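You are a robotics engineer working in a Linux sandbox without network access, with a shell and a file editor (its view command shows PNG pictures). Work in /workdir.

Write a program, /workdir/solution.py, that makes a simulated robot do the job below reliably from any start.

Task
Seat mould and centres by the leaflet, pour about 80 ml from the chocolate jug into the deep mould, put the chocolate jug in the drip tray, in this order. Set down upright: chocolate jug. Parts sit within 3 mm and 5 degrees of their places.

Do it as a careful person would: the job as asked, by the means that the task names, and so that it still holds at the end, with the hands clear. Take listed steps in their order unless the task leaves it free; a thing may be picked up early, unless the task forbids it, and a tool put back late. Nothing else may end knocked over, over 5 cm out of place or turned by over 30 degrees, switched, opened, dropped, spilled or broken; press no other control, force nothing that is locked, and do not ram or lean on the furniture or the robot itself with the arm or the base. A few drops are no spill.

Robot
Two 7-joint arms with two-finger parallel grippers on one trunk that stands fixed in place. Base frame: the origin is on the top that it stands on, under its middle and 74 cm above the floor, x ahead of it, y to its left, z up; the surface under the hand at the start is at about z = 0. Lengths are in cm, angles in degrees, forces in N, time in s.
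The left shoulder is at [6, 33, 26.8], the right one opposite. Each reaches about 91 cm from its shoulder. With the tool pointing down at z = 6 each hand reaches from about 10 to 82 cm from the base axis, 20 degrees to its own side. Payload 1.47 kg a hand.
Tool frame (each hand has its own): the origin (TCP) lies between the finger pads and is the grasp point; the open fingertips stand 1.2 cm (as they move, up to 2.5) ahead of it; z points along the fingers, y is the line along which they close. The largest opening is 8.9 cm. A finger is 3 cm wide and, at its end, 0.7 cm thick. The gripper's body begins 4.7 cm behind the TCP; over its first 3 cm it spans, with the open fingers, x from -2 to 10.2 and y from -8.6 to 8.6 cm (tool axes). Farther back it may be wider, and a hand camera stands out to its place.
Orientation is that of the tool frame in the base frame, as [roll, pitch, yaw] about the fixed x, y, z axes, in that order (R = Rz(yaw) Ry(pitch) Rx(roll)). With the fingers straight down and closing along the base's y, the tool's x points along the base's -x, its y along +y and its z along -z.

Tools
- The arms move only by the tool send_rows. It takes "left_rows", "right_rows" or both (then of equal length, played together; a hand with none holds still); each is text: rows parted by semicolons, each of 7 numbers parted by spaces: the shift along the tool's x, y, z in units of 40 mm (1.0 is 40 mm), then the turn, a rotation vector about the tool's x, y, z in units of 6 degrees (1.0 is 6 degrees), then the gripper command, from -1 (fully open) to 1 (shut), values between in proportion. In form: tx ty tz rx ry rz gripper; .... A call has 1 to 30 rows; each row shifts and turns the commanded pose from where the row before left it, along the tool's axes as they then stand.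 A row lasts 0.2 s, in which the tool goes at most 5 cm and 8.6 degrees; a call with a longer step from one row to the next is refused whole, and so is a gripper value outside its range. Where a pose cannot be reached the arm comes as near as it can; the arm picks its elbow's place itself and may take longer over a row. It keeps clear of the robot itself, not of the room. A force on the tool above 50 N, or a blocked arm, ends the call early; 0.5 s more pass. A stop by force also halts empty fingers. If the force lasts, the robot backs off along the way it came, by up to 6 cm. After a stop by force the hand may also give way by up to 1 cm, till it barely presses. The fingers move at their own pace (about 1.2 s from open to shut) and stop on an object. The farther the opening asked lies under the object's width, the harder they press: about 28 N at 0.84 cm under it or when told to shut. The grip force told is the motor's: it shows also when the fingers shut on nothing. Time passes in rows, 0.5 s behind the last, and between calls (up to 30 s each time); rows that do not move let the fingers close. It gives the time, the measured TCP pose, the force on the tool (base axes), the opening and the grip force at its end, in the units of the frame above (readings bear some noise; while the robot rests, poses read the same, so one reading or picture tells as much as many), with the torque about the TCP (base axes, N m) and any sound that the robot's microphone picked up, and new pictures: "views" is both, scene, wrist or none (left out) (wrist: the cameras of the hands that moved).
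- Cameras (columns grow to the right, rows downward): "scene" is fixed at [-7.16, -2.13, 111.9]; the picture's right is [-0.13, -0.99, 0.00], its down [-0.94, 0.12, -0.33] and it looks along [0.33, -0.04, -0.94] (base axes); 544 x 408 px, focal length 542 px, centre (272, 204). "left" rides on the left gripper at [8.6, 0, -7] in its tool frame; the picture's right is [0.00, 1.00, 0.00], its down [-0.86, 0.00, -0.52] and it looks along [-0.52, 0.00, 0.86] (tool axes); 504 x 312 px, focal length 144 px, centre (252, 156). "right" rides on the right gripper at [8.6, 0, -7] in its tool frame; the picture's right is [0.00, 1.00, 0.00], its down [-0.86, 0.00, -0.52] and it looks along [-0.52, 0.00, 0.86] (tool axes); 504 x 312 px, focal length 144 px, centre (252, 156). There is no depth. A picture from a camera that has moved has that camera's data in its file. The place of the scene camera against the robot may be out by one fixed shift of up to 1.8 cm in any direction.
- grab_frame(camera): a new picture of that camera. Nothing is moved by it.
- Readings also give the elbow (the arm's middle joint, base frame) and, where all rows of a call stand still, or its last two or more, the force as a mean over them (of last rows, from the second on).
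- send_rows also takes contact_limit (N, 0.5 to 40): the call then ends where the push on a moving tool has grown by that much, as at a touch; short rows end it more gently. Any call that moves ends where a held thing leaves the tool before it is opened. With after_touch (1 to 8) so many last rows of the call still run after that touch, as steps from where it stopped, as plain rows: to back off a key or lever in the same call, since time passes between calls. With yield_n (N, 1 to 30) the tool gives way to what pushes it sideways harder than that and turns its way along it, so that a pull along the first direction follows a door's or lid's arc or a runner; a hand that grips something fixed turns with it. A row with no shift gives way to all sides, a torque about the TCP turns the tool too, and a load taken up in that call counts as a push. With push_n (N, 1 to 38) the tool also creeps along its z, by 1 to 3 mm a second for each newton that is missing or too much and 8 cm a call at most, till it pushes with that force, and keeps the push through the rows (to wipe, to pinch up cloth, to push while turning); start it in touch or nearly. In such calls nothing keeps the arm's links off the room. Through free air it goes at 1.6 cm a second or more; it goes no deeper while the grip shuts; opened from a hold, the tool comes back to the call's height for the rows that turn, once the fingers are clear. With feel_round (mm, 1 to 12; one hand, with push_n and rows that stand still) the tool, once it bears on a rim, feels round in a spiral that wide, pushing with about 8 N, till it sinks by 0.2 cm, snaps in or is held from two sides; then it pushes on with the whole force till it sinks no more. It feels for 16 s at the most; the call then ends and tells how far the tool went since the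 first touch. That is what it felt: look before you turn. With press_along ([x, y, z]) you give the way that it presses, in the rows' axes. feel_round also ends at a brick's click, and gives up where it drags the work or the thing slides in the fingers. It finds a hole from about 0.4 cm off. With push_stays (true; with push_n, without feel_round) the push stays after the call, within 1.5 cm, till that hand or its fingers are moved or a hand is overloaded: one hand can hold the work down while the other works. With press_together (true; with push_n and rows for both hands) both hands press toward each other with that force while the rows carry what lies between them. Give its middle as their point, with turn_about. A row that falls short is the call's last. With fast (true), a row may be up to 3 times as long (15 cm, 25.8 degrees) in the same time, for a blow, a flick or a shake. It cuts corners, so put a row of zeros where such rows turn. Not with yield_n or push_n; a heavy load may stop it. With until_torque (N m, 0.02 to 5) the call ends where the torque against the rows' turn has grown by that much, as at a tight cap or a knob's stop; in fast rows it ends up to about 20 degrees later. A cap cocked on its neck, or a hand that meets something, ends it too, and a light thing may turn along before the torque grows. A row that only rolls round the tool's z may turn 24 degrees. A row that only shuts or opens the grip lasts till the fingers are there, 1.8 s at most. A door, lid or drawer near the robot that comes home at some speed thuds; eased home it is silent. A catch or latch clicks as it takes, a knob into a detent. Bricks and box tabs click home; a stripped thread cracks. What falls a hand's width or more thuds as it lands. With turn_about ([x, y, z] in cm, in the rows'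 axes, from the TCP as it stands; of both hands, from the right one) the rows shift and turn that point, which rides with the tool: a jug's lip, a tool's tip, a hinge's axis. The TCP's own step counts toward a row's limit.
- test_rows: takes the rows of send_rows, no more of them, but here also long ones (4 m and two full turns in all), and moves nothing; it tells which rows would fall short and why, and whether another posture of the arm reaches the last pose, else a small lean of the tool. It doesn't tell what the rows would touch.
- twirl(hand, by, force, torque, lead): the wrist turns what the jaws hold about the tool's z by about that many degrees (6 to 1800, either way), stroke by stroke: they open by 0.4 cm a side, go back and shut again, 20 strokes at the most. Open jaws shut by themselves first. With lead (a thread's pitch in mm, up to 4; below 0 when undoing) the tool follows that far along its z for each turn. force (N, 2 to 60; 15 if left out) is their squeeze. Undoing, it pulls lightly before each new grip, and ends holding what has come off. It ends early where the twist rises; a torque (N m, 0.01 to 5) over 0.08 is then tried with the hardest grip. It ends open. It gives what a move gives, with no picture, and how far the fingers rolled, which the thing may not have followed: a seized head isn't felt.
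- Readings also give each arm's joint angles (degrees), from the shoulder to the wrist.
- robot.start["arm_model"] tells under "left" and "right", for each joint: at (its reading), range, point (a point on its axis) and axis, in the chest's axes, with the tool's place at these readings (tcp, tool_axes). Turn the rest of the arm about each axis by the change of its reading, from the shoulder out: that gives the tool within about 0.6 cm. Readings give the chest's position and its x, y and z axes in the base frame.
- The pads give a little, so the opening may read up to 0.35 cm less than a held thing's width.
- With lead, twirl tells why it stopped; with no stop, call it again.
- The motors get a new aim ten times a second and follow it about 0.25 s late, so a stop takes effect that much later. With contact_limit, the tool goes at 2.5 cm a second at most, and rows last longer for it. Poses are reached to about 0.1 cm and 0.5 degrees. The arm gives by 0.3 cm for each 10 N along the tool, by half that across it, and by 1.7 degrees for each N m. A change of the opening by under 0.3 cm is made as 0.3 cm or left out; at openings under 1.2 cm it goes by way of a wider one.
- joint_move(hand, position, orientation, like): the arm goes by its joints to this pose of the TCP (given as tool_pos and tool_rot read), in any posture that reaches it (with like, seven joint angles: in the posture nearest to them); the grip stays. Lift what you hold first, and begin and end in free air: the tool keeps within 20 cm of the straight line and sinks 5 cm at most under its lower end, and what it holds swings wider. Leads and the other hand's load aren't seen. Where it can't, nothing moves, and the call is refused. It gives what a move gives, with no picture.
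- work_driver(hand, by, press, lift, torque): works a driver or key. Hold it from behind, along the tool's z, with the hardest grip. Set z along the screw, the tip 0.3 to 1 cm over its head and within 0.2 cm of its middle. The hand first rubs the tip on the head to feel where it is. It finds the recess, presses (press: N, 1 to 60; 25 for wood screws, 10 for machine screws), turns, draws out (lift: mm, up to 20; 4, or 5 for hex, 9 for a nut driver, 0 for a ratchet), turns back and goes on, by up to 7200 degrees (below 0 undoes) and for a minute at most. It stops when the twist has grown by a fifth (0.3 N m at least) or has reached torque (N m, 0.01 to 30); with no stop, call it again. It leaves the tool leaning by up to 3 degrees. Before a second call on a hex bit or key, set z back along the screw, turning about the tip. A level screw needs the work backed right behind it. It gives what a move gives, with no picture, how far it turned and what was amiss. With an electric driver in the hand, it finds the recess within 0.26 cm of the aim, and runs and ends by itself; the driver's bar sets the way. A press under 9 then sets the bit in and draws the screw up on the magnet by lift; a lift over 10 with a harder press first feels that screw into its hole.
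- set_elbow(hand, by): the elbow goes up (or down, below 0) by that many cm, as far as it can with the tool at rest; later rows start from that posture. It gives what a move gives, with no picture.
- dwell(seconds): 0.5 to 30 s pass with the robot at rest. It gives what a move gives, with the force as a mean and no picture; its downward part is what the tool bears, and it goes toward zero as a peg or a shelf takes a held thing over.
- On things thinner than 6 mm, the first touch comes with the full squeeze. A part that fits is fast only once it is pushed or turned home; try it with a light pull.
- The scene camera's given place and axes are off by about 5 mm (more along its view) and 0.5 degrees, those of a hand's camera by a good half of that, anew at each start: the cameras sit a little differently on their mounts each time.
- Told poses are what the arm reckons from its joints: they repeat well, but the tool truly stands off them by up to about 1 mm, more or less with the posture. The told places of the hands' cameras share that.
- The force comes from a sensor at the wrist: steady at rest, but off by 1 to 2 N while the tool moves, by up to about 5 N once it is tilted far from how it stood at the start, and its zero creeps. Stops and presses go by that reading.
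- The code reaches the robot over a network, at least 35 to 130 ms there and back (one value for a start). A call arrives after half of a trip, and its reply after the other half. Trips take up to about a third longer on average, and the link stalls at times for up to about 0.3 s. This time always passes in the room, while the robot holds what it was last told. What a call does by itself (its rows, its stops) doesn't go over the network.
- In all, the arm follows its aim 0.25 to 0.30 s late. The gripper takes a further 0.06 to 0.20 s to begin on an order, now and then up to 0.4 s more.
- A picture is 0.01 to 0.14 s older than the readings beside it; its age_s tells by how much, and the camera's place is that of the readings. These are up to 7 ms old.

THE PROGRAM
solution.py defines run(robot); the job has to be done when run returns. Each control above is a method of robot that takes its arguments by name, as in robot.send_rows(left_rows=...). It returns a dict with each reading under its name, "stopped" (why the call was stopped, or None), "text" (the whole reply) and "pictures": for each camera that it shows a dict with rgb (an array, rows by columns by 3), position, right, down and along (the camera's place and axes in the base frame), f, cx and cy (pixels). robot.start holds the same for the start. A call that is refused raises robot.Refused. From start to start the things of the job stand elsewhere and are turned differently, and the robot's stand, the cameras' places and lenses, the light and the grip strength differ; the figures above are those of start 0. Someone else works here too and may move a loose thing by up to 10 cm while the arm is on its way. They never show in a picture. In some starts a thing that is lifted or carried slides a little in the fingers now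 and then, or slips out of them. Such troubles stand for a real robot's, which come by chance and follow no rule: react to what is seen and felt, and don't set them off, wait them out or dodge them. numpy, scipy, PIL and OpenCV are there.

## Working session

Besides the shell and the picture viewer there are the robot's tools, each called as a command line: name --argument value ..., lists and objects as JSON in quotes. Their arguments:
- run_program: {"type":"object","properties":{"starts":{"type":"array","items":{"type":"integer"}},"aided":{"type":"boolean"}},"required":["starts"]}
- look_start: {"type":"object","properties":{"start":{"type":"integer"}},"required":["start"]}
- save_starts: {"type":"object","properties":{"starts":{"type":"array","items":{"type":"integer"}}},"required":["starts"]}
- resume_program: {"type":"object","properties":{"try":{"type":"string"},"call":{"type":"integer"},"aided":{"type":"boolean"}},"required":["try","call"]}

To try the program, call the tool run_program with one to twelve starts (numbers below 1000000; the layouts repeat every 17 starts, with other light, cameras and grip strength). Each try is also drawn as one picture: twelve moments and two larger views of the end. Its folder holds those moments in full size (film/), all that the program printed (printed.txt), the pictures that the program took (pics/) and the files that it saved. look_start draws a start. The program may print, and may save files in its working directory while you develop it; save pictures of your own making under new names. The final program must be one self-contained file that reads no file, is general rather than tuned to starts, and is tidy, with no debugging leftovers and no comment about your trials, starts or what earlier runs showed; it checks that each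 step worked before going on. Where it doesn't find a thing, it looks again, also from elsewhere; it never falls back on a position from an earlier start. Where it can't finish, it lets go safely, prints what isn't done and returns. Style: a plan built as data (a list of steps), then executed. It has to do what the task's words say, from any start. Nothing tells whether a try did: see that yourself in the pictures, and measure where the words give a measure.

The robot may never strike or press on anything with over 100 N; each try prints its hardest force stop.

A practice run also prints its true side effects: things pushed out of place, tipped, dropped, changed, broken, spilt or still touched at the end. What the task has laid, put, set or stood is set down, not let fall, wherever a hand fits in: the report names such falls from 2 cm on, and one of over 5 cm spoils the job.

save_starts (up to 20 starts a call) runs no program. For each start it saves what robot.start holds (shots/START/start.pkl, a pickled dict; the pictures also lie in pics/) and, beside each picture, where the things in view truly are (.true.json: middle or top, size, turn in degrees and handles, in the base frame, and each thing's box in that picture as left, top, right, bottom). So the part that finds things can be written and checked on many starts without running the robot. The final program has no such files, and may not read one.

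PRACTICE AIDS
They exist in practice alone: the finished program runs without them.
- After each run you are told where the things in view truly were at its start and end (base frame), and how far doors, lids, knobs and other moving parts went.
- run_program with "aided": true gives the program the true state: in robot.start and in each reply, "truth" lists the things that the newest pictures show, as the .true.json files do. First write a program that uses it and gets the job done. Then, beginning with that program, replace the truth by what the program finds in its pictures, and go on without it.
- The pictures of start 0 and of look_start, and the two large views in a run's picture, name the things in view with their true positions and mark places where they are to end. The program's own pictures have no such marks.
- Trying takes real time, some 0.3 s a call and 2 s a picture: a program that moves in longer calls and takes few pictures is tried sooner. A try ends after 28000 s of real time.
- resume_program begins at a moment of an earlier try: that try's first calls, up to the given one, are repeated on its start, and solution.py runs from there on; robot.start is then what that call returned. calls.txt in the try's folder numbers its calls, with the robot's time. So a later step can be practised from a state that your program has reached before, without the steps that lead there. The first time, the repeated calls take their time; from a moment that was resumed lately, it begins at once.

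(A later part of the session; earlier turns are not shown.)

```bash
cd /workdir && cat src/30_views.py src/34_fitting.py dev/log.py dev/mkres.py dev/rep.sh
```

```text
# ---------------------------------------------------------------- pictures


class Camera:
    """What has been learnt of a hand camera: its mounting error and how it shows the table's colour."""

    def __init__(self):
        self.error = np.zeros(6)
        self.table = None


HAND_BODY = grid([-2.0, 2.1], [-7.0, 7.0], [-4.6, -8.0])


def hand_hulls(opening):
    """Convex pieces, in tool axes, that hide the scene from the hand's own camera."""
    tip, inner = fingertip(opening), opening / 2
    blade = grid([-1.5, 1.5], [inner, inner + 0.7], [tip, tip - 4.0])
    back = grid([-1.5, 1.5], [inner + 0.3, inner + 1.35], [tip - 1.9, tip - 5.5])
    link = np.concatenate([grid([-1.5, 1.8], [inner + 0.7, inner + 2.3], [tip - 4.0]),
                           grid([-1.5, 1.8], [min(inner + 0.7, 1.5 + inner / 2), 7.0 + inner / 2], [-6.0])])
    return [piece * (1, side, 1) for piece in (blade, back, link) for side in (1, -1)] + [HAND_BODY]


class View:
    """A picture from a hand camera, with its colours told relative to the table's."""

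    def __init__(self, picture, camera, tool, opening):
        axes = np.array([picture["right"], picture["down"], picture["along"]]).T
        self.told = Frame(np.array(picture["position"]), Rotation.from_matrix(axes).as_matrix())
        self.focal, self.middle = picture["f"], np.array([picture["cx"], picture["cy"]]) - 0.5
        self.camera, self.tool, self.opening = camera, tool, opening
        self.rgb, self.images = picture["rgb"], {}
        if camera.table is None:
            camera.table = self.table_colour()

    def table_colour(self):
        """The commonest strong colour on the plane in front of the robot."""
        pixels = self.project(grid(range(14, 56), range(-44, 45), [0.0]))
        colours = self.sample(self.rgb, pixels[self.shows(pixels)]) + 4
        strength = np.log(colours.max(1) / colours.min(1))
        return np.median(colours[abs(strength - np.percentile(strength, 75)) < 0.15], 0)

    @property
    def frame(self):
        return self.told.nudged(self.camera.error)

    @property
    def colours(self):
        return ((self.rgb + 4.0) / self.camera.table).astype(np.float32)

    def filtered(self, cue):
        if cue not in self.images:
            self.images[cue] = cue(self.colours)
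        return self.images[cue]

    def project(self, points, error=None):
        local = (self.frame if error is None else self.told.nudged(error)).into(points)
        return local[..., :2] / np.maximum(local[..., 2:], 0.05) * self.focal + self.middle

    def cover(self, hulls, margin=2):
        """A mask of the pixels that some convex pieces take up."""
        mask = np.zeros(self.rgb.shape[:2], np.uint8)
        for hull in hulls:
            cv2.fillConvexPoly(mask, cv2.convexHull(self.project(hull).round().astype(np.int32)), 1)
        return cv2.dilate(mask, np.ones((2 * margin + 1,) * 2, np.uint8)) > 0

    @cached_property
    def unhidden(self):
        return ~self.cover([self.tool.out(hull) for hull in hand_hulls(self.opening)])

    def past_fingers(self):
        """The view for a thing between the fingers, which they cannot hide."""
        view = copy(self)
        view.unhidden = ~self.cover([self.tool.out(HAND_BODY)])
        return view

    @staticmethod
    def sample(image, pixels):
        spots = [pixels[..., 1], pixels[..., 0]]
        if image.ndim == 2:
            return map_coordinates(image, spots, float, 1)
        return np.stack([map_coordinates(image[..., k], spots, float, 1) for k in range(image.shape[2])], -1)

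    def shows(self, pixels):
        return self.sample(self.unhidden.view(np.uint8), pixels) > 0.99
# ---------------------------------------------------------------- measuring things

# Ways in which a fit may change a frame: shifts along and turns about its own axes.
FREE = np.eye(6)
LEVEL, SHIFTS, ROUND, ROLLING = FREE[[0, 1, 5]], FREE[:3], FREE[:5], FREE[1:4]
CAMERA_DOUBT = np.array([0.3, 0.3, 0.4, 0.35, 0.35, 0.35])
POSE_DOUBT = 0.04


def rim(prism, height, step=0.4):
    """Points round a prism at a height and the edge's direction there, with the outside on its right."""
    points, normals = prism.outline(step)
    return points + height * Z, np.cross(Z, normals)


def silhouette(prism, eye, step=0.4, creases=False):
    """The outer edges of a prism as seen from an eye; with creases also the rest of the face that is turned to it."""
    points, normals = prism.outline(step)
    facing, along = dot(eye - points, normals) > 0, np.cross(Z, normals)
    edges = []
    for height, way, open_face in ((prism.high, 1, eye[2] > prism.high), (prism.low, -1, eye[2] < prism.low)):
        shown = (facing != open_face) | (creases and open_face)
        edges.append((points[shown] + height * Z, along[shown] * (way if open_face else -way)))
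    if not prism.core.any() and facing.any():
        heights = np.arange(prism.low + step / 2, prism.high, step)[:, None] * Z
        spread = np.degrees(np.arccos(prism.corner / apart(eye, (0, 0))))
        edges += [(prism.corner * toward(bearing(eye) + way * spread) + heights, np.tile(way * Z, (len(heights), 1)))
                  for way in (1, -1)]
    return joined(edges)


def joined(edges):
    return tuple(np.concatenate(part) for part in zip(*edges))


def in_sight(points, eye, screens):
    """Which points are not behind one of some things."""
    rays = points[:, None] + unit(eye - points)[:, None] * np.arange(0.4, 12, 0.4)[:, None]
    return np.all([np.ones(len(points), bool)] + [thing.distance(rays).min(1) > 0.1 for thing in screens], 0)


@dataclass(frozen=True)
class Shape:
    """What is fitted: edges(eye) in a thing's own axes, across which cue(colours) falls by at least `contrast`."""

    edges: object
    cue: object
    contrast: float


class Trace:
    """The edge points of a shape and where, within some pixels of the expected place, one view shows them."""

    def __init__(self, view, shape, frame, reach, screens=()):
        points, directions = shape.edges(frame.into(view.frame.pos))
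        pixels = view.project(frame.out(points))
        along = unit(view.project(frame.out(points + 0.05 * directions)) - pixels)
        normals = along @ [[0, 1], [-1, 0]]
        shown = view.shows(pixels + 2 * normals) & view.shows(pixels - 2 * normals)
        shown &= in_sight(frame.out(points), view.frame.pos, screens)
        self.view, self.points, self.normals = view, points[shown], normals[shown]
        offsets = np.arange(-reach - 1.5, reach + 1.6, 0.5)
        lines = pixels[shown, None] + offsets[:, None] * self.normals[:, None]
        image = view.filtered(shape.cue)
        profile = np.mean([view.sample(image, lines + side * along[shown, None]) for side in (-1, 0, 1)], 0)
        fall = profile[:, :-4] - profile[:, 4:]
        fall = (fall if fall.ndim == 2 else length(fall)) * view.shows(lines[:, 2:-2])
        peak = (fall * np.exp(-(offsets[2:-2] / reach) ** 2 / 2))[:, 1:-1].argmax(1) + 1
        before, top, after = (fall[np.arange(len(peak)), peak + i] for i in (-1, 0, 1))
        between = np.clip((after - before) / np.maximum(4 * top - 2 * before - 2 * after, 1e-6), -1, 1)
        self.found = pixels[shown] + (offsets[peak + 2] + between / 2)[:, None] * self.normals
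        self.weights = ramp(top, shape.contrast / 2, shape.contrast)

    def misses(self, frame, error=None):
        return dot(self.view.project(frame.out(self.points), error) - self.found, self.normals)


@dataclass(frozen=True)
class Fit:
    """A measured frame, the share of the edges in sight that bear it out, and how many those are."""

    frame: Frame
    support: float
    count: int

    @staticmethod
    def of(frame, traces):
        hits = np.concatenate([trace.weights * ramp(abs(trace.misses(frame)), 1.4, 0.7) for trace in traces])
        return Fit(frame, hits.sum() / max(len(hits), 1), len(hits))


def best_of(fits):
    return max(fits, key=lambda found: found.support)


def softened(misses, scale):
    """Residuals whose squares grow ever more slowly beyond a scale, so that stray edges count little."""
    return np.sign(misses) * scale * np.sqrt(np.log1p((misses / scale) ** 2))


def sliding(frame):
    """The ways of a level shift."""
    return np.pad(frame.rot[:2], ((0, 0), (0, 3)))


def fit(shape, frame, views, ways, reaches, screens=()):
    """Changes a frame in some ways until a shape's edges lie on the pictures', sought within ever fewer pixels."""
    for reach in reaches:
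        traces = [Trace(view, shape, frame, reach, screens) for view in views]

        def residuals(change):
            moved = frame.nudged(change @ ways)
            return np.concatenate([*(trace.weights * softened(trace.misses(moved), reach / 4) for trace in traces),
                                   change @ ways * (1, 1, 1, 0.03, 0.03, 0.03)])

        frame = frame.nudged(least_squares(residuals, np.zeros(len(ways)), method="lm", xtol=1e-3).x @ ways)
    return Fit.of(frame, traces)


def calibrate(shape, frame, views):
    """Finds a camera's mounting error from views of one level thing; each may be off as the arm's pose may be."""
    camera = views[0].camera
    for reach in (8, 4, 2):
        traces = [Trace(view, shape, frame, reach) for view in views]

        def residuals(values):
            moved, error, slips = frame.nudged(values[:3] @ LEVEL), values[3:9], values[9:].reshape(-1, 6)
            misses = [trace.weights * softened(trace.misses(moved, error + slip * POSE_DOUBT), reach / 4) / 0.5
                      for trace, slip in zip(traces, slips)]
            return np.concatenate([*misses, error / CAMERA_DOUBT, slips.ravel()])

        values = least_squares(residuals, np.r_[0, 0, 0, camera.error, np.zeros(6 * len(views))], method="lm").x
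        frame, camera.error = frame.nudged(values[:3] @ LEVEL), values[3:9]
    return Fit.of(frame, traces)


def greyness(colours):
    return colours[..., 2] - colours[..., 0]


def darkness(colours):
    return -brightness(colours)


def shade_and_hue(colours):
    red, green, blue = np.moveaxis(np.log(colours + (0.1, 0.15, 0.25)), -1, 0)
    return np.stack([0.8 * green, 2 * (red - green), blue - green], -1)


def blueness(colours):
    return np.log(colours[..., 2] + 0.2)


def lack_of_brown(colours):
    """Blind to white glints."""
    return colours[..., 2] * np.exp(WHITE_HUE.sum()) - colours[..., 0]


def jug_rim(eye):
    """Both edges of the jug's bright rim, which runs out into the spout and looks wider from afar."""
    def ring(way, angles):
        radius = 2.83 + way * 0.0085 * length(eye - JUG.high * Z) + SPOUT_LENGTH * np.exp(-(angles / 21) ** 2)
        return toward(angles) * radius[:, None] + JUG.high * Z

    around = np.arange(-178.0, 180, 4)
    return joined((ring(way, angles), way * unit(ring(way, angles + 1) - ring(way, angles - 1)))
                  for way, angles in ((1, around), (-1, around[abs(around) > 40])))


def cavity_rims(squash=1.0):
    points, directions = joined(rim(cavity, cavity.high, 0.7) for cavity in CAVITIES.values())
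    return points * (1, squash, 1), directions


def flat_shape(edges, cue, contrast):
    return Shape(lambda eye: edges, cue, contrast)


SHAPES = {
    "carrier": flat_shape(rim(CARRIER, CARRIER.high, 0.8), greyness, 0.3),
    "mould": flat_shape(cavity_rims(), darkness, 0.2),
    "held mould": flat_shape(cavity_rims(MOULD_SQUASH), darkness, 0.2),
    "jug": Shape(jug_rim, blueness, 0.3),
    "board": flat_shape(rim(BOARD, BOARD.high, 0.8), greyness, 0.3),
    "tray": flat_shape(rim(TRAY, TRAY.high, 0.5), greyness, 0.3),
    "centre": Shape(lambda eye: silhouette(cylinder(1.02, -0.95, 0.95), eye, 0.25, True), shade_and_hue, 0.25),
    "standing centre": Shape(lambda eye: silhouette(cylinder(1.02, -0.75, 1.0), eye, 0.25, True), shade_and_hue, 0.25),
}


def slid_jug(view, jug):
    """The fit of a jug in the hand that is about at a frame, or has slid down from there."""
    found = fit(SHAPES["jug"], jug, [view], SHIFTS, (5, 3, 2))
    if found.support > 0.7:
        return found
    return best_of(fit(SHAPES["jug"], jug.nudged(-slide * FREE[2]), [view], SHIFTS, (7, 4, 3, 2))
                   for slide in np.arange(0, 4.1, 0.5))


def chocolate_level(view, jug):
    """How high the chocolate stands in the jug, from the size of its surface; None if that does not show."""
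    eye, (points, directions) = jug.into(view.frame.pos), rim(cylinder(JUG_BORE, 0, 0), 0, 0.15)
    levels = []
    for height in np.arange(0.3, JUG.high - 2, 0.75):
        mouth = points + (JUG.high - height) / (eye[2] - height) * (eye - height * Z - points)
        shown = length(mouth[:, :2]) < JUG_BORE - 0.2
        shape = flat_shape((points[shown], directions[shown]), lack_of_brown, 0.045)
        found = fit(shape, jug @ Frame.level(height * Z, 0), [view], SHIFTS, (5, 3, 2, 2))
        middle = jug.into(found.frame.pos)
        if found.support > 0.5 and found.count > 25 and length(middle[:2]) < 0.8 and abs(middle[2] - height) < 1.0:
            levels.append((found.support, middle[2]))
    return max(levels)[1] if levels else None
# dev hook: logs calls, fits and truth; does not change behaviour
import pickle as _pk, time as _time, sys as _sys, traceback as _tb
_LOG=open('log.txt','w'); _S=[]; _B={}
np.set_printoptions(suppress=True,precision=2,linewidth=200)
def _log(*a):
    b=_B.get('b'); print(f"{b.readings['t']:6.1f}" if b else '',*a,file=_LOG,flush=True)
_call=Rig.call
def _callw(self,control,**k):
    _B['b']=self; _B['n']=_B.get('n',0)+1
    try: r=_call(self,control,**k)
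    except Setback as e: _log('  REFUSED',str(e)[:60],k.get('hand'),np.round(k.get('like',0)).tolist(),np.round(k.get('position',0),1)); raise
    if r.get('truth') is not None:
        old=_B.get('truth') or []; _B['truth']=r['truth']; P=lambda t:np.array(t.get('centre',t.get('top')))
        for t in r['truth']:
            o=min([u for u in old if u['name']==t['name']],key=lambda u:length(P(u)-P(t)),default=None); h=[a.held for a in self.arms if a.held]
            if o and len(old)==len(r['truth']) and (length(P(o)-P(t))>0.45 or abs(o.get('tilt',0)-t.get('tilt',0))>6) and not (h and h[0].name in t['name'] and length(h[0].frame.pos-P(t))<(0.45 if h[0].name in LOOKS else 5.5)): _log('    TRUTH',t['name'],P(o),o.get('tilt'),'->',P(t),t.get('tilt'))
    if control!='grab_frame':
        h=k.get('hand') or ('left' if 'left_rows' in k else 'right' if 'right_rows' in k else self.active.hand); a=self.arms[h=='right']; p=a.pose
        _log(f"  #{_B['n']} {control[:5]} {h[0]} {p.pos} h{wrap(p.heading):.0f} p{p.pitch:.0f} q{a.posture.round().astype(int).tolist() if control=='joint_move' else ''} o{a.reading('opening')} g{a.reading('grasp_force')} F{a.reading('contact_force')}",(r.get('stopped') or '').replace('the force on the tool changed by as much as was asked','TOUCH').split(';')[0],r.get('sound') or '','<'.join(_sys._getframe(i).f_code.co_name for i in (3,4,5)) if control=='send_rows' else '')
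    return r
Rig.call=_callw
_look=Arm.look
def _lookw(self):
    v=_look(self); f=_sys._getframe(1); names=[]
    while f and len(names)<3: names.append(f.f_code.co_name); f=f.f_back
    v.index=len(_S)
    _S.append(dict(tag='<'.join(names),hand=self.hand,rgb=v.rgb,told=(v.told.pos,v.told.rot),focal=v.focal,middle=v.middle,tool=(v.tool.pos,v.tool.rot),opening=v.opening,truth=_B.get('truth'),error=self.camera.error.copy(),table=self.camera.table,things=[(t.name,t.frame.pos,t.frame.rot) for t in self.rig.things],walls=[(t.frame.pos,t.frame.rot) for t in self.rig.fixtures if t.name=='wall'],top=self.rig.table and (self.rig.table.frame.pos,self.rig.table.frame.rot,self.rig.table.parts[0].long,self.rig.table.parts[0].wide),q=self.posture))
    _log(f"  #{_B['n']} look {v.index} {_S[-1]['tag']}")
    return v
Arm.look=_lookw
def _true(name,pos):
    c=[t for t in _B.get('truth') or [] if name in t['name']]
    if not c: return ''
    t=min(c,key=lambda t:apart(t.get('centre',t.get('top')),pos)); p=np.array(t.get('centre',t.get('top')))
    return f"true {p} y{t['yaw']} t{t.get('tilt')} d{(pos-p)[:2]}"
_fit=fit
def fit(shape,frame,views,*a,**k):
    F=_fit(shape,frame,views,*a,**k); n=next((n for n,s in SHAPES.items() if s is shape),None); who=_sys._getframe(1).f_code.co_name
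    if n and who!='<genexpr>': _log(f"    fit {n} {[getattr(v,'index',-1) for v in views][-3:]} s{F.support:.2f}/{F.count} {F.frame.pos} y{F.frame.yaw:.1f} t{F.frame.tilt:.1f} moved{F.frame.pos-frame.pos}",_true(n.split()[-1],F.frame.pos))
    return F
def _wrap(name,after=None):
    f=globals()[name]
    def g(*a,**k):
        r=f(*a,**k); _log('   ',name,after(r,*a) if after else r); return r
    globals()[name]=g
_wrap('pinch',lambda r,b,a,c:f"{c.name} {a.asked} {a.reading('grasp_force')}"); _wrap('chocolate_level'); _wrap('gauge'); _wrap('seat_miss',lambda r,b,c,cav:f"{r:.2f} {b['mould'].frame.into(c.frame.pos)-seat(cav)}"); _wrap('mould_is_seated'); _wrap('tilt_keeping')
_meas=Bench.measure
def _measw(self,t,views,*a,**k):
    global best_of
    keep=best_of; got=[]; f0=t.frame
    def bo(fits): got.append(keep(fits)); return got[-1]
    best_of=bo
    try: r=_meas(self,t,views,*a,**k)
    finally: best_of=keep
    F=got[-1]; _log(f"    fit {t.name} {[getattr(v,'index',-1) for v in views][-3:]} s{F.support:.2f}/{F.count} {F.frame.pos} y{F.frame.yaw:.1f} t{F.frame.tilt:.1f} moved{F.frame.pos-f0.pos}",_true(t.name,F.frame.pos)); return r
Bench.measure=_measw
_oj=Bench.orient_jug
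def _ojw(self,v): _oj(self,v); f=self['jug'].frame; _log(f'    oriented {f.pos} {f.yaw:.0f}',_true('jug',f.pos))
Bench.orient_jug=_ojw
_study=Bench.study
def _studyw(self,c):
    r=_study(self,c); _log('    studied',c.name,c.frame.pos,f'tilt {c.frame.tilt:.0f} axis {bearing(c.frame.rot[:,2]):.0f}',_true(c.name,c.frame.pos),len(self.centres)); return r
Bench.study=_studyw
_co=carry_out
def carry_out(bench,step):
    _B['b']=bench; _log('STEP',step.text,f"(call {_B.get('n',0)})")
    if _B.get('stop') and _B['stop'] in step.text: return False
    return _co(bench,step)
_rec=recover
def recover(bench):
    _log('SETBACK',_sys.exc_info()[1]); _rec(bench)
_run=run
def run(robot):
    t0=_time.time(); c0=_time.process_time()
    try: _run(robot)
    finally:
        _pk.dump({k:v for k,v in robot.start.items() if k!='pictures'},open('start.pkl','wb')); _pk.dump(_S,open('S.pkl','wb')); print(f"real {_time.time()-t0:.0f} cpu {_time.process_time()-c0:.0f} pics {len(_S)}")
"""mkres.py run step-text [main.py]: builds a solution.py that goes on from the start of a step of that run"""
import sys,pickle,base64,re,glob,subprocess
from rp import *
run,step=sys.argv[1:3]; d=glob.glob(f'/workdir/runs/{run}*')[0]
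S=load(run); last=-1; call=None
for l in open(d+'/log.txt'):
    m=re.search(r'look (\d+)',l)
    if m: last=int(m[1])
    if 'STEP' in l and step in l: call=int(re.search(r'call (\d+)',l)[1]); break
s=S[last]
cams={}
for t in S[:last+1]: cams[t['hand']]=(t['error'],t['table'])
st=pickle.load(open(d+'/start.pkl','rb')); st.pop('truth',None)
state=dict(start=st,things=s['things'],walls=s['walls'],top=s['top'],cams=cams,hand=s['hand'])
blob=base64.b64encode(pickle.dumps(state)).decode()
open('/tmp/res_extra.py','w').write(f'''
import base64 as _b64
def _restore(robot):
    st=_pk.loads(_b64.b64decode("{blob}"))
    class R:
        def __getattr__(s,n): return getattr(robot,n)
    r=R(); r.start=dict(st['start']); r.start.update({{k:v for k,v in robot.dwell(seconds=0.5).items() if k!='pictures'}})
    b=Bench(r); _B['b']=b; _B['start']=r.start
    for name,pos,rot in st['things']: b.things.append(Thing(name,Frame(pos,rot),PARTS.get(name,(MOULD_REST,) if name=='rest' else (CENTRE,))))
    b.fixtures+=[Thing('wall',Frame(*w),(WALL,)) for w in st['walls']]
    b.table=Thing('table',Frame(*st['top'][:2]),(Prism(*st['top'][2:],-1.,0.),))
    for a in b.arms:
        a.camera.error,a.camera.table=st['cams'][a.hand]; a.asked=a.reading('opening')
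        if a.hand==st['hand']: b.active=a
    return b
def _main(b):
    steps=job(b); steps=steps[[i for i,s in enumerate(steps) if {step!r} in s.text][0]:]
    undone=execute(b,steps)+execute(b,[Step("take the hands clear", clear_hands)])
    print("Not done: "+"; ".join(s.text for s in undone) if undone else "All done.")
def run(robot):
    try: _main(_restore(robot))
    finally: _pk.dump(_B['start'],open('start.pkl','wb')); _pk.dump(_S,open('S.pkl','wb'))
''' + (open(sys.argv[3]).read() if len(sys.argv)>3 else ''))
open('/tmp/res_all.py','w').write(open('/workdir/dev/log.py').read()+open('/tmp/res_extra.py').read())
subprocess.run(['/workdir/build.sh','/tmp/res_all.py'])
print(os.path.basename(d),'call',call)
#!/bin/bash
# short report of the runs with a number
for r in /workdir/runs/$1_*; do echo == $(basename $r); grep "SETBACK\|TRUTH\|REFUSED\|gauge [0-9N]\|tilt_keeping" $r/log.txt | awk '!($2=="TRUTH" && $1<60)' | cut -c1-150 | uniq -c -f1 | cut -c6- | head -${2:-25}; done
```

```bash
cd /workdir && cat src/62_centres.py && grep -n "def ramp\|def flat_distance" -A4 src/32_finding.py && cat dev/rp.py
```

```text
# ---------------------------------------------------------------- the centres

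PINCHES = {"marshmallow": 1.97, "marzipan": 1.93, "biscuit": 1.92}  # openings that hold a centre and leave no dent
RELEASE = 2.7  # an opening that just frees a centre
TIPS = fingertip(2.0)
HELD_STANDING = np.array([0.0, 0.0, TIPS + 0.3])  # held by its top, so that the fingers stay above the dividers
SEAT_TOLERANCE = 0.16


def seat_miss(bench, centre, cavity):
    """How far a centre is from its place; infinite unless it stands."""
    miss = length(bench["mould"].frame.into(centre.frame.pos) - seat(cavity))
    return miss if centre.frame.tilt < 3 else np.inf


def deliveries(bench, centre, cavity):
    """Ways of taking a standing centre straight to its cavity."""
    mould = bench["mould"]
    for arm in bench.arms:
        goals = []
        for turned in (90, 270, 0, 180):
            goal = pose_with(HELD_STANDING, mould.frame.out(seat(cavity)), mould.frame.yaw + turned)
            toil = arm.toil(goal, RELEASE, (centre, mould, bench["carrier"])) + 2.0 * (turned % 180 == 0)
            goals.append((toil, arm.twist(goal), turned))
        for turned in range(0, 360, 15) if min(goals)[0] < np.inf else ():
            grip = pose_with(HELD_STANDING, centre.frame.pos, mould.frame.yaw + turned)
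            onward, seat_turned = min((toil + abs(twist - arm.twist(grip)) / 200, way) for toil, twist, way in goals)
            toil = arm.toil(grip, RELEASE, (centre,))
            yield toil + onward + 0.4 * (arm is not bench.active), arm, grip, seat_turned


def pinch(bench, arm, centre):
    """Closes the fingers on a centre no farther than it takes to hold it."""
    for opening in np.arange(PINCHES[centre.name], 1.66, -0.05):
        arm.grip(opening)
        bench.dwell(0.5)
        if arm.squeeze() > 0.42:
            middle = arm.frame.out(arm.frame.into(centre.frame.pos) * (1, 0, 1))
            centre.frame = replace(centre.frame, pos=middle)
            arm.take(centre)
            return
        arm.grip(RELEASE)
    raise Setback(f"the {centre.name} centre is not between the fingers")


def pick_centre(bench, arm, centre, grip):
    """Grips a centre, looking before and after, and lifts it."""
    wide = OPENINGS[centre.name]
    arm.grip(wide if arm.room(frames_of([grip, grip.raised(1.5)]), wide, (centre,)) > 0.3 else RELEASE)
    arm.go(grip.raised(HOVER), [grip])
    found = bench.refit(centre, [arm.look()])
    shift = found.frame.pos - centre.frame.pos
    if found.support < 0.5 or length(shift) > 0.5:
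        raise Setback(f"the {centre.name} centre is no longer where it was")
    centre.frame = found.frame
    if arm.feel(grip.moved(shift), 3.0):
        raise Setback(f"a finger met something by the {centre.name} centre")
    see_centre_in_hand(bench, arm, centre)
    pinch(bench, arm, centre)
    lift(arm)


def see_centre_in_hand(bench, arm, centre):
    """Checks that a centre is between the fingers where it is thought to be, and returns the view."""
    view = arm.look()
    found = bench.refit(centre, [view])
    if found.support < 0.25 or abs((found.frame.pos - centre.frame.pos) @ arm.frame.rot[:, 0]) > 0.35:
        raise Setback(f"the {centre.name} centre is not where it should be between the fingers")
    return view


def deliver(bench, centre, cavity, arm, grip, turned):
    """Sets a standing centre into its cavity and measures where it stands there."""
    mould = bench["mould"]

    def goal():
        return pose_with(arm.hold.pos, mould.frame.out(seat(cavity)), mould.frame.yaw + turned)

    pick_centre(bench, arm, centre, grip)
    bring(arm, goal())
    check_mould(bench, see_centre_in_hand(bench, arm, centre))
    if arm.feel(goal().raised(0.35), 3.0, 1.2):
        raise Setback(f"the {centre.name} centre met something above its cavity")
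    arm.settle(goal().raised(0.35))
    lower(arm, goal(), 3.0)
    arm.let_go(RELEASE)
    arm.rise(HOVER, GENTLE)
    view = arm.look()
    check_mould(bench, view)
    centre.frame = Frame.level(at_height(centre.frame.pos, mould.frame.out(seat(cavity))[2]), 0)
    found = bench.refit(centre, [view])
    if found.support < 0.55:
        raise Setback(f"the {centre.name} centre does not stand in its cavity")
    centre.frame = found.frame


def check_mould(bench, view):
    bench.mould_in_doubt = True
    bench.check_place("mould", view, reaches=(4, 2))
    bench.mould_in_doubt = False


def restaging_grips(centre):
    """Grips (cost, pose, pitch) after which a centre, set down at that pitch, stands or else lies as before."""
    axis, lean = centre.frame.rot[:, 2], centre.frame.tilt

    def grip(heading, pitch, depth, slide=0.0):
        return pose_with((slide, 0, TIPS - depth), centre.frame.pos, heading, pitch)

    if lean < 60:
        for heading in range(0, 360, 15) if lean < 3 else (bearing(axis), bearing(axis) + 180):
            righting = np.degrees(np.arctan2(axis @ toward(heading), axis[2]))
            for pitch, depth in itertools.product((0, -12, 12, -24, 24, 36), (0.2, -0.3)):
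                yield abs(pitch) / 30 - depth, grip(heading, pitch, depth), np.clip(pitch + righting, -20, 60)
    if lean >= 60:
        for heading in (bearing(axis), bearing(axis) + 180):
            rise = wrap(np.degrees(np.arctan2(axis[2], axis @ toward(heading))), 180)
            for pitch, depth in ((-10, 0.55), (-10, 0.35), (0, 0.55)):
                upright = pitch + 90 - rise
                if upright < 92:
                    yield upright / 90 - depth, grip(heading, pitch, depth, -0.6), min(upright, 66)
    if lean >= 3:
        for turned, pitch, depth in itertools.product(range(0, 360, 90), (0, -15, 15), (0.5, 0.0, -0.35)):
            if turned % 180 or depth > 0 or lean < 60:
                yield 5 + abs(pitch) / 20 - depth, grip(bearing(axis) + turned, pitch, depth), pitch


def restage(bench, centre):
    """Moves a centre that cannot be delivered as it is to a free place, and stands it up if the grip allows."""
    ways = [(cost + arm.toil(grip, RELEASE, (centre,)), arm, grip, pitch)
            for cost, grip, pitch in restaging_grips(centre) for arm in bench.arms]
    for _ in range(12):
        way = bench.choose(ways)
        if not way:
            break
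        arm, grip, pitch = way
        hold = grip.frame.inverse() @ centre.frame
        goals = resting_poses(bench, arm, centre, hold, pitch, 4.5, (0, 25, -25))
        if goals:
            pick_centre(bench, arm, centre, grip)
            set_down(arm, handiest(arm, goals))
            return
        ways = [way for way in ways if way[1] is not arm or way[3] != pitch]
    raise Setback(f"the {centre.name} centre cannot be gripped where it is")


def seat_centre(bench, kind, cavity):
    if bench.mould_in_doubt:
        refind_mould(bench)
    centre = bench.loose_centre(kind)
    bench.study(centre)
    for _ in range(6):
        way = centre.frame.tilt < 3 and bench.choose(deliveries(bench, centre, cavity))
        if way:
            deliver(bench, centre, cavity, *way)
        else:
            restage(bench, centre)
            bench.study(centre)
        if seat_miss(bench, centre, cavity) < SEAT_TOLERANCE:
            bench.seated[cavity] = centre
            return
    raise Setback(f"the {kind} centre does not come to stand in its place")


def refind_mould(bench):
    """Finds the mould anew, with the centres that are in it."""
    mould = bench["mould"]
    view = bench.locate("mould")
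    if not (mould_is_seated(bench, view) or mould_is_seated(bench, bench.locate("carrier", 26))):
        seat_mould(bench)
    for cavity, centre in bench.seated.items():
        centre.frame = Frame.level(mould.frame.out(seat(cavity)), 0)
    bench.mould_in_doubt = False


def check_centres(bench):
    """Looks at the filled mould from two sides and seats again any centre that has left its place."""
    refind_mould(bench)
    mould = bench["mould"]
    views = [bench.observe(mould.frame.pos + 2 * Z, 18, mould.frame.yaw + turned, 25) for turned in (90, 270)]
    if not bench.measure(mould, views):
        raise Setback("the mould cannot be made out")
    astray = []
    for cavity, kind in bench.recipe:
        centre = bench.seated.get(cavity)
        found = centre and bench.refit(centre, views)
        if found and found.support > 0.5:
            centre.frame = found.frame
        if not found or found.support <= 0.5 or seat_miss(bench, centre, cavity) > SEAT_TOLERANCE + 0.07:
            astray.append((cavity, kind))
    for cavity, kind in astray:
        bench.seated.pop(cavity, None)
        seat_centre(bench, kind, cavity)
    if astray:
        raise Setback("some centres had to be seated again")
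6:def ramp(value, zero, one):
7-    return np.clip((value - zero) / (one - zero), 0, 1)
8-
9-
10-def paleness(colours):
--
131:def flat_distance(parts, points):
132-    return np.min([replace(part, low=-99.0, high=99.0).distance(points) for part in parts], 0)
133-
134-
135-def patch_stencil(*parts, rim=1.5):
"""replay helpers for S.pkl written by dev/log.py"""
import pickle,sys,glob,os
from sol import *
np.set_printoptions(suppress=True,precision=2,linewidth=200)
def load(run): return pickle.load(open(glob.glob(f'/workdir/runs/{run}*/S.pkl')[0],'rb'))
def view(s,cam=None):
    v=View.__new__(View); v.told=Frame(*s['told']); v.focal=s['focal']; v.middle=s['middle']; v.tool=Frame(*s['tool']); v.opening=s['opening']; v.rgb=s['rgb']; v.images={}
    if cam is None: cam=Camera(); cam.error=s['error']; cam.table=s['table']
    v.camera=cam; return v
def true(s,name,pos=None):
    c=[t for t in s['truth'] or [] if name in t['name']]
    return c[0] if pos is None else min(c,key=lambda t:apart(t.get('centre',t.get('top')),pos))
class Fake:
    class Refused(Exception): pass
    def __init__(s,n=0): s.start=pickle.load(open(f'/workdir/shots/{n}/start.pkl','rb'))
def bench_at(s,n=0):
    b=Bench(Fake(n))
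    for name,pos,rot in s['things']: b.things.append(Thing(name,Frame(pos,rot),PARTS.get(name,(MOULD_REST,) if name=='rest' else (CENTRE,))))
    return b
def bgr(s): return np.ascontiguousarray(s['rgb'][:,:,::-1])
def sheet(ims,cols,f='/tmp/m.png'):
    ims=list(ims); ims+=[np.zeros_like(ims[0])]*(-len(ims)%cols)
    cv2.imwrite(f,np.vstack([np.hstack(ims[i:i+cols]) for i in range(0,len(ims),cols)]))
def label(im,t,k=1):
    im=cv2.resize(im,None,fx=k,fy=k,interpolation=cv2.INTER_CUBIC) if k!=1 else im.copy(); cv2.putText(im,str(t),(4,16),0,0.5,(0,255,255),1); return im
def crop(s,p,r=40,k=3,t=''):
    u,v=view(s).project(np.array(p,float)).round().astype(int); im=cv2.copyMakeBorder(bgr(s),300,300,300,300,0); u=np.clip(u,-200,700);v=np.clip(v,-200,500)
    return label(im[v+300-r:v+300+r,u+300-r:u+300+r],t,k)
class Sim:
    """kinematic stand-in for the robot: prints what is asked"""
    class Refused(Exception): pass
    def __init__(s,run):
        s.start=pickle.load(open(glob.glob(f'/workdir/runs/{run}*/start.pkl')[0],'rb')); s.quiet=False
    def put(s,arm,q):
        f=arm.model.tools(np.array(q,float)[None])[0]; h=arm.hand
        r={f'{h}_tool_pos':f.pos,f'{h}_tool_rot':Rotation.from_matrix(f.rot).as_euler('xyz',degrees=True),f'{h}_joint angles':np.array(q,float),'stopped':None}
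        s.b.readings.update(r); return r
    def joint_move(s,hand,position,orientation,like):
        a=s.b.arms[hand=='right']; p=Pose.of(a.model.tools(np.array(like)[None])[0])
        if not s.quiet: print(' joint',hand,np.round(like).astype(int),p.pos,f'h{p.heading:.0f} p{p.pitch:.0f} stray {a.stray(a.posture,np.array(like)):.1f}')
        return s.put(a,like)
    def send_rows(s,left_rows=None,right_rows=None,**k):
        a=s.b.arms[left_rows is None]; f=a.frame; fs=[]
        for r in (left_rows or right_rows).split(';'):
            v=np.array(r.split(),float); f=f.nudged(np.r_[v[:3]*4,v[3:6]*6]); fs.append(f)
        q=a.model.track(a.posture,fs)[-1]; p=Pose.of(f)
        if not s.quiet: print(' rows',a.hand,len(fs),q.round().astype(int),p.pos,f'h{p.heading:.0f} p{p.pitch:.0f}')
        return s.put(a,q)
    def dwell(s,seconds): return {}
def world(run,i):
    """bench as it stood at view i of a run, the other arm at home"""
    s=load(run)[i]; r=Sim(run); b=r.b=Bench(r)
    for name,pos,rot in s['things']: b.things.append(Thing(name,Frame(pos,rot),PARTS.get(name,(MOULD_REST,) if name=='rest' else (CENTRE,))))
    b.fixtures+=[Thing('wall',Frame(*w),(WALL,)) for w in s['walls']]
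    b.table=Thing('table',Frame(*s['top'][:2]),(Prism(*s['top'][2:],-1.,0.),))
    for a in b.arms:
        if a.hand==s['hand']: r.put(a,s['q']); b.active=a; a.asked=s['opening']
        else: r.put(a,a.easiest(a.home)[0])
    return b,b.active,s
```

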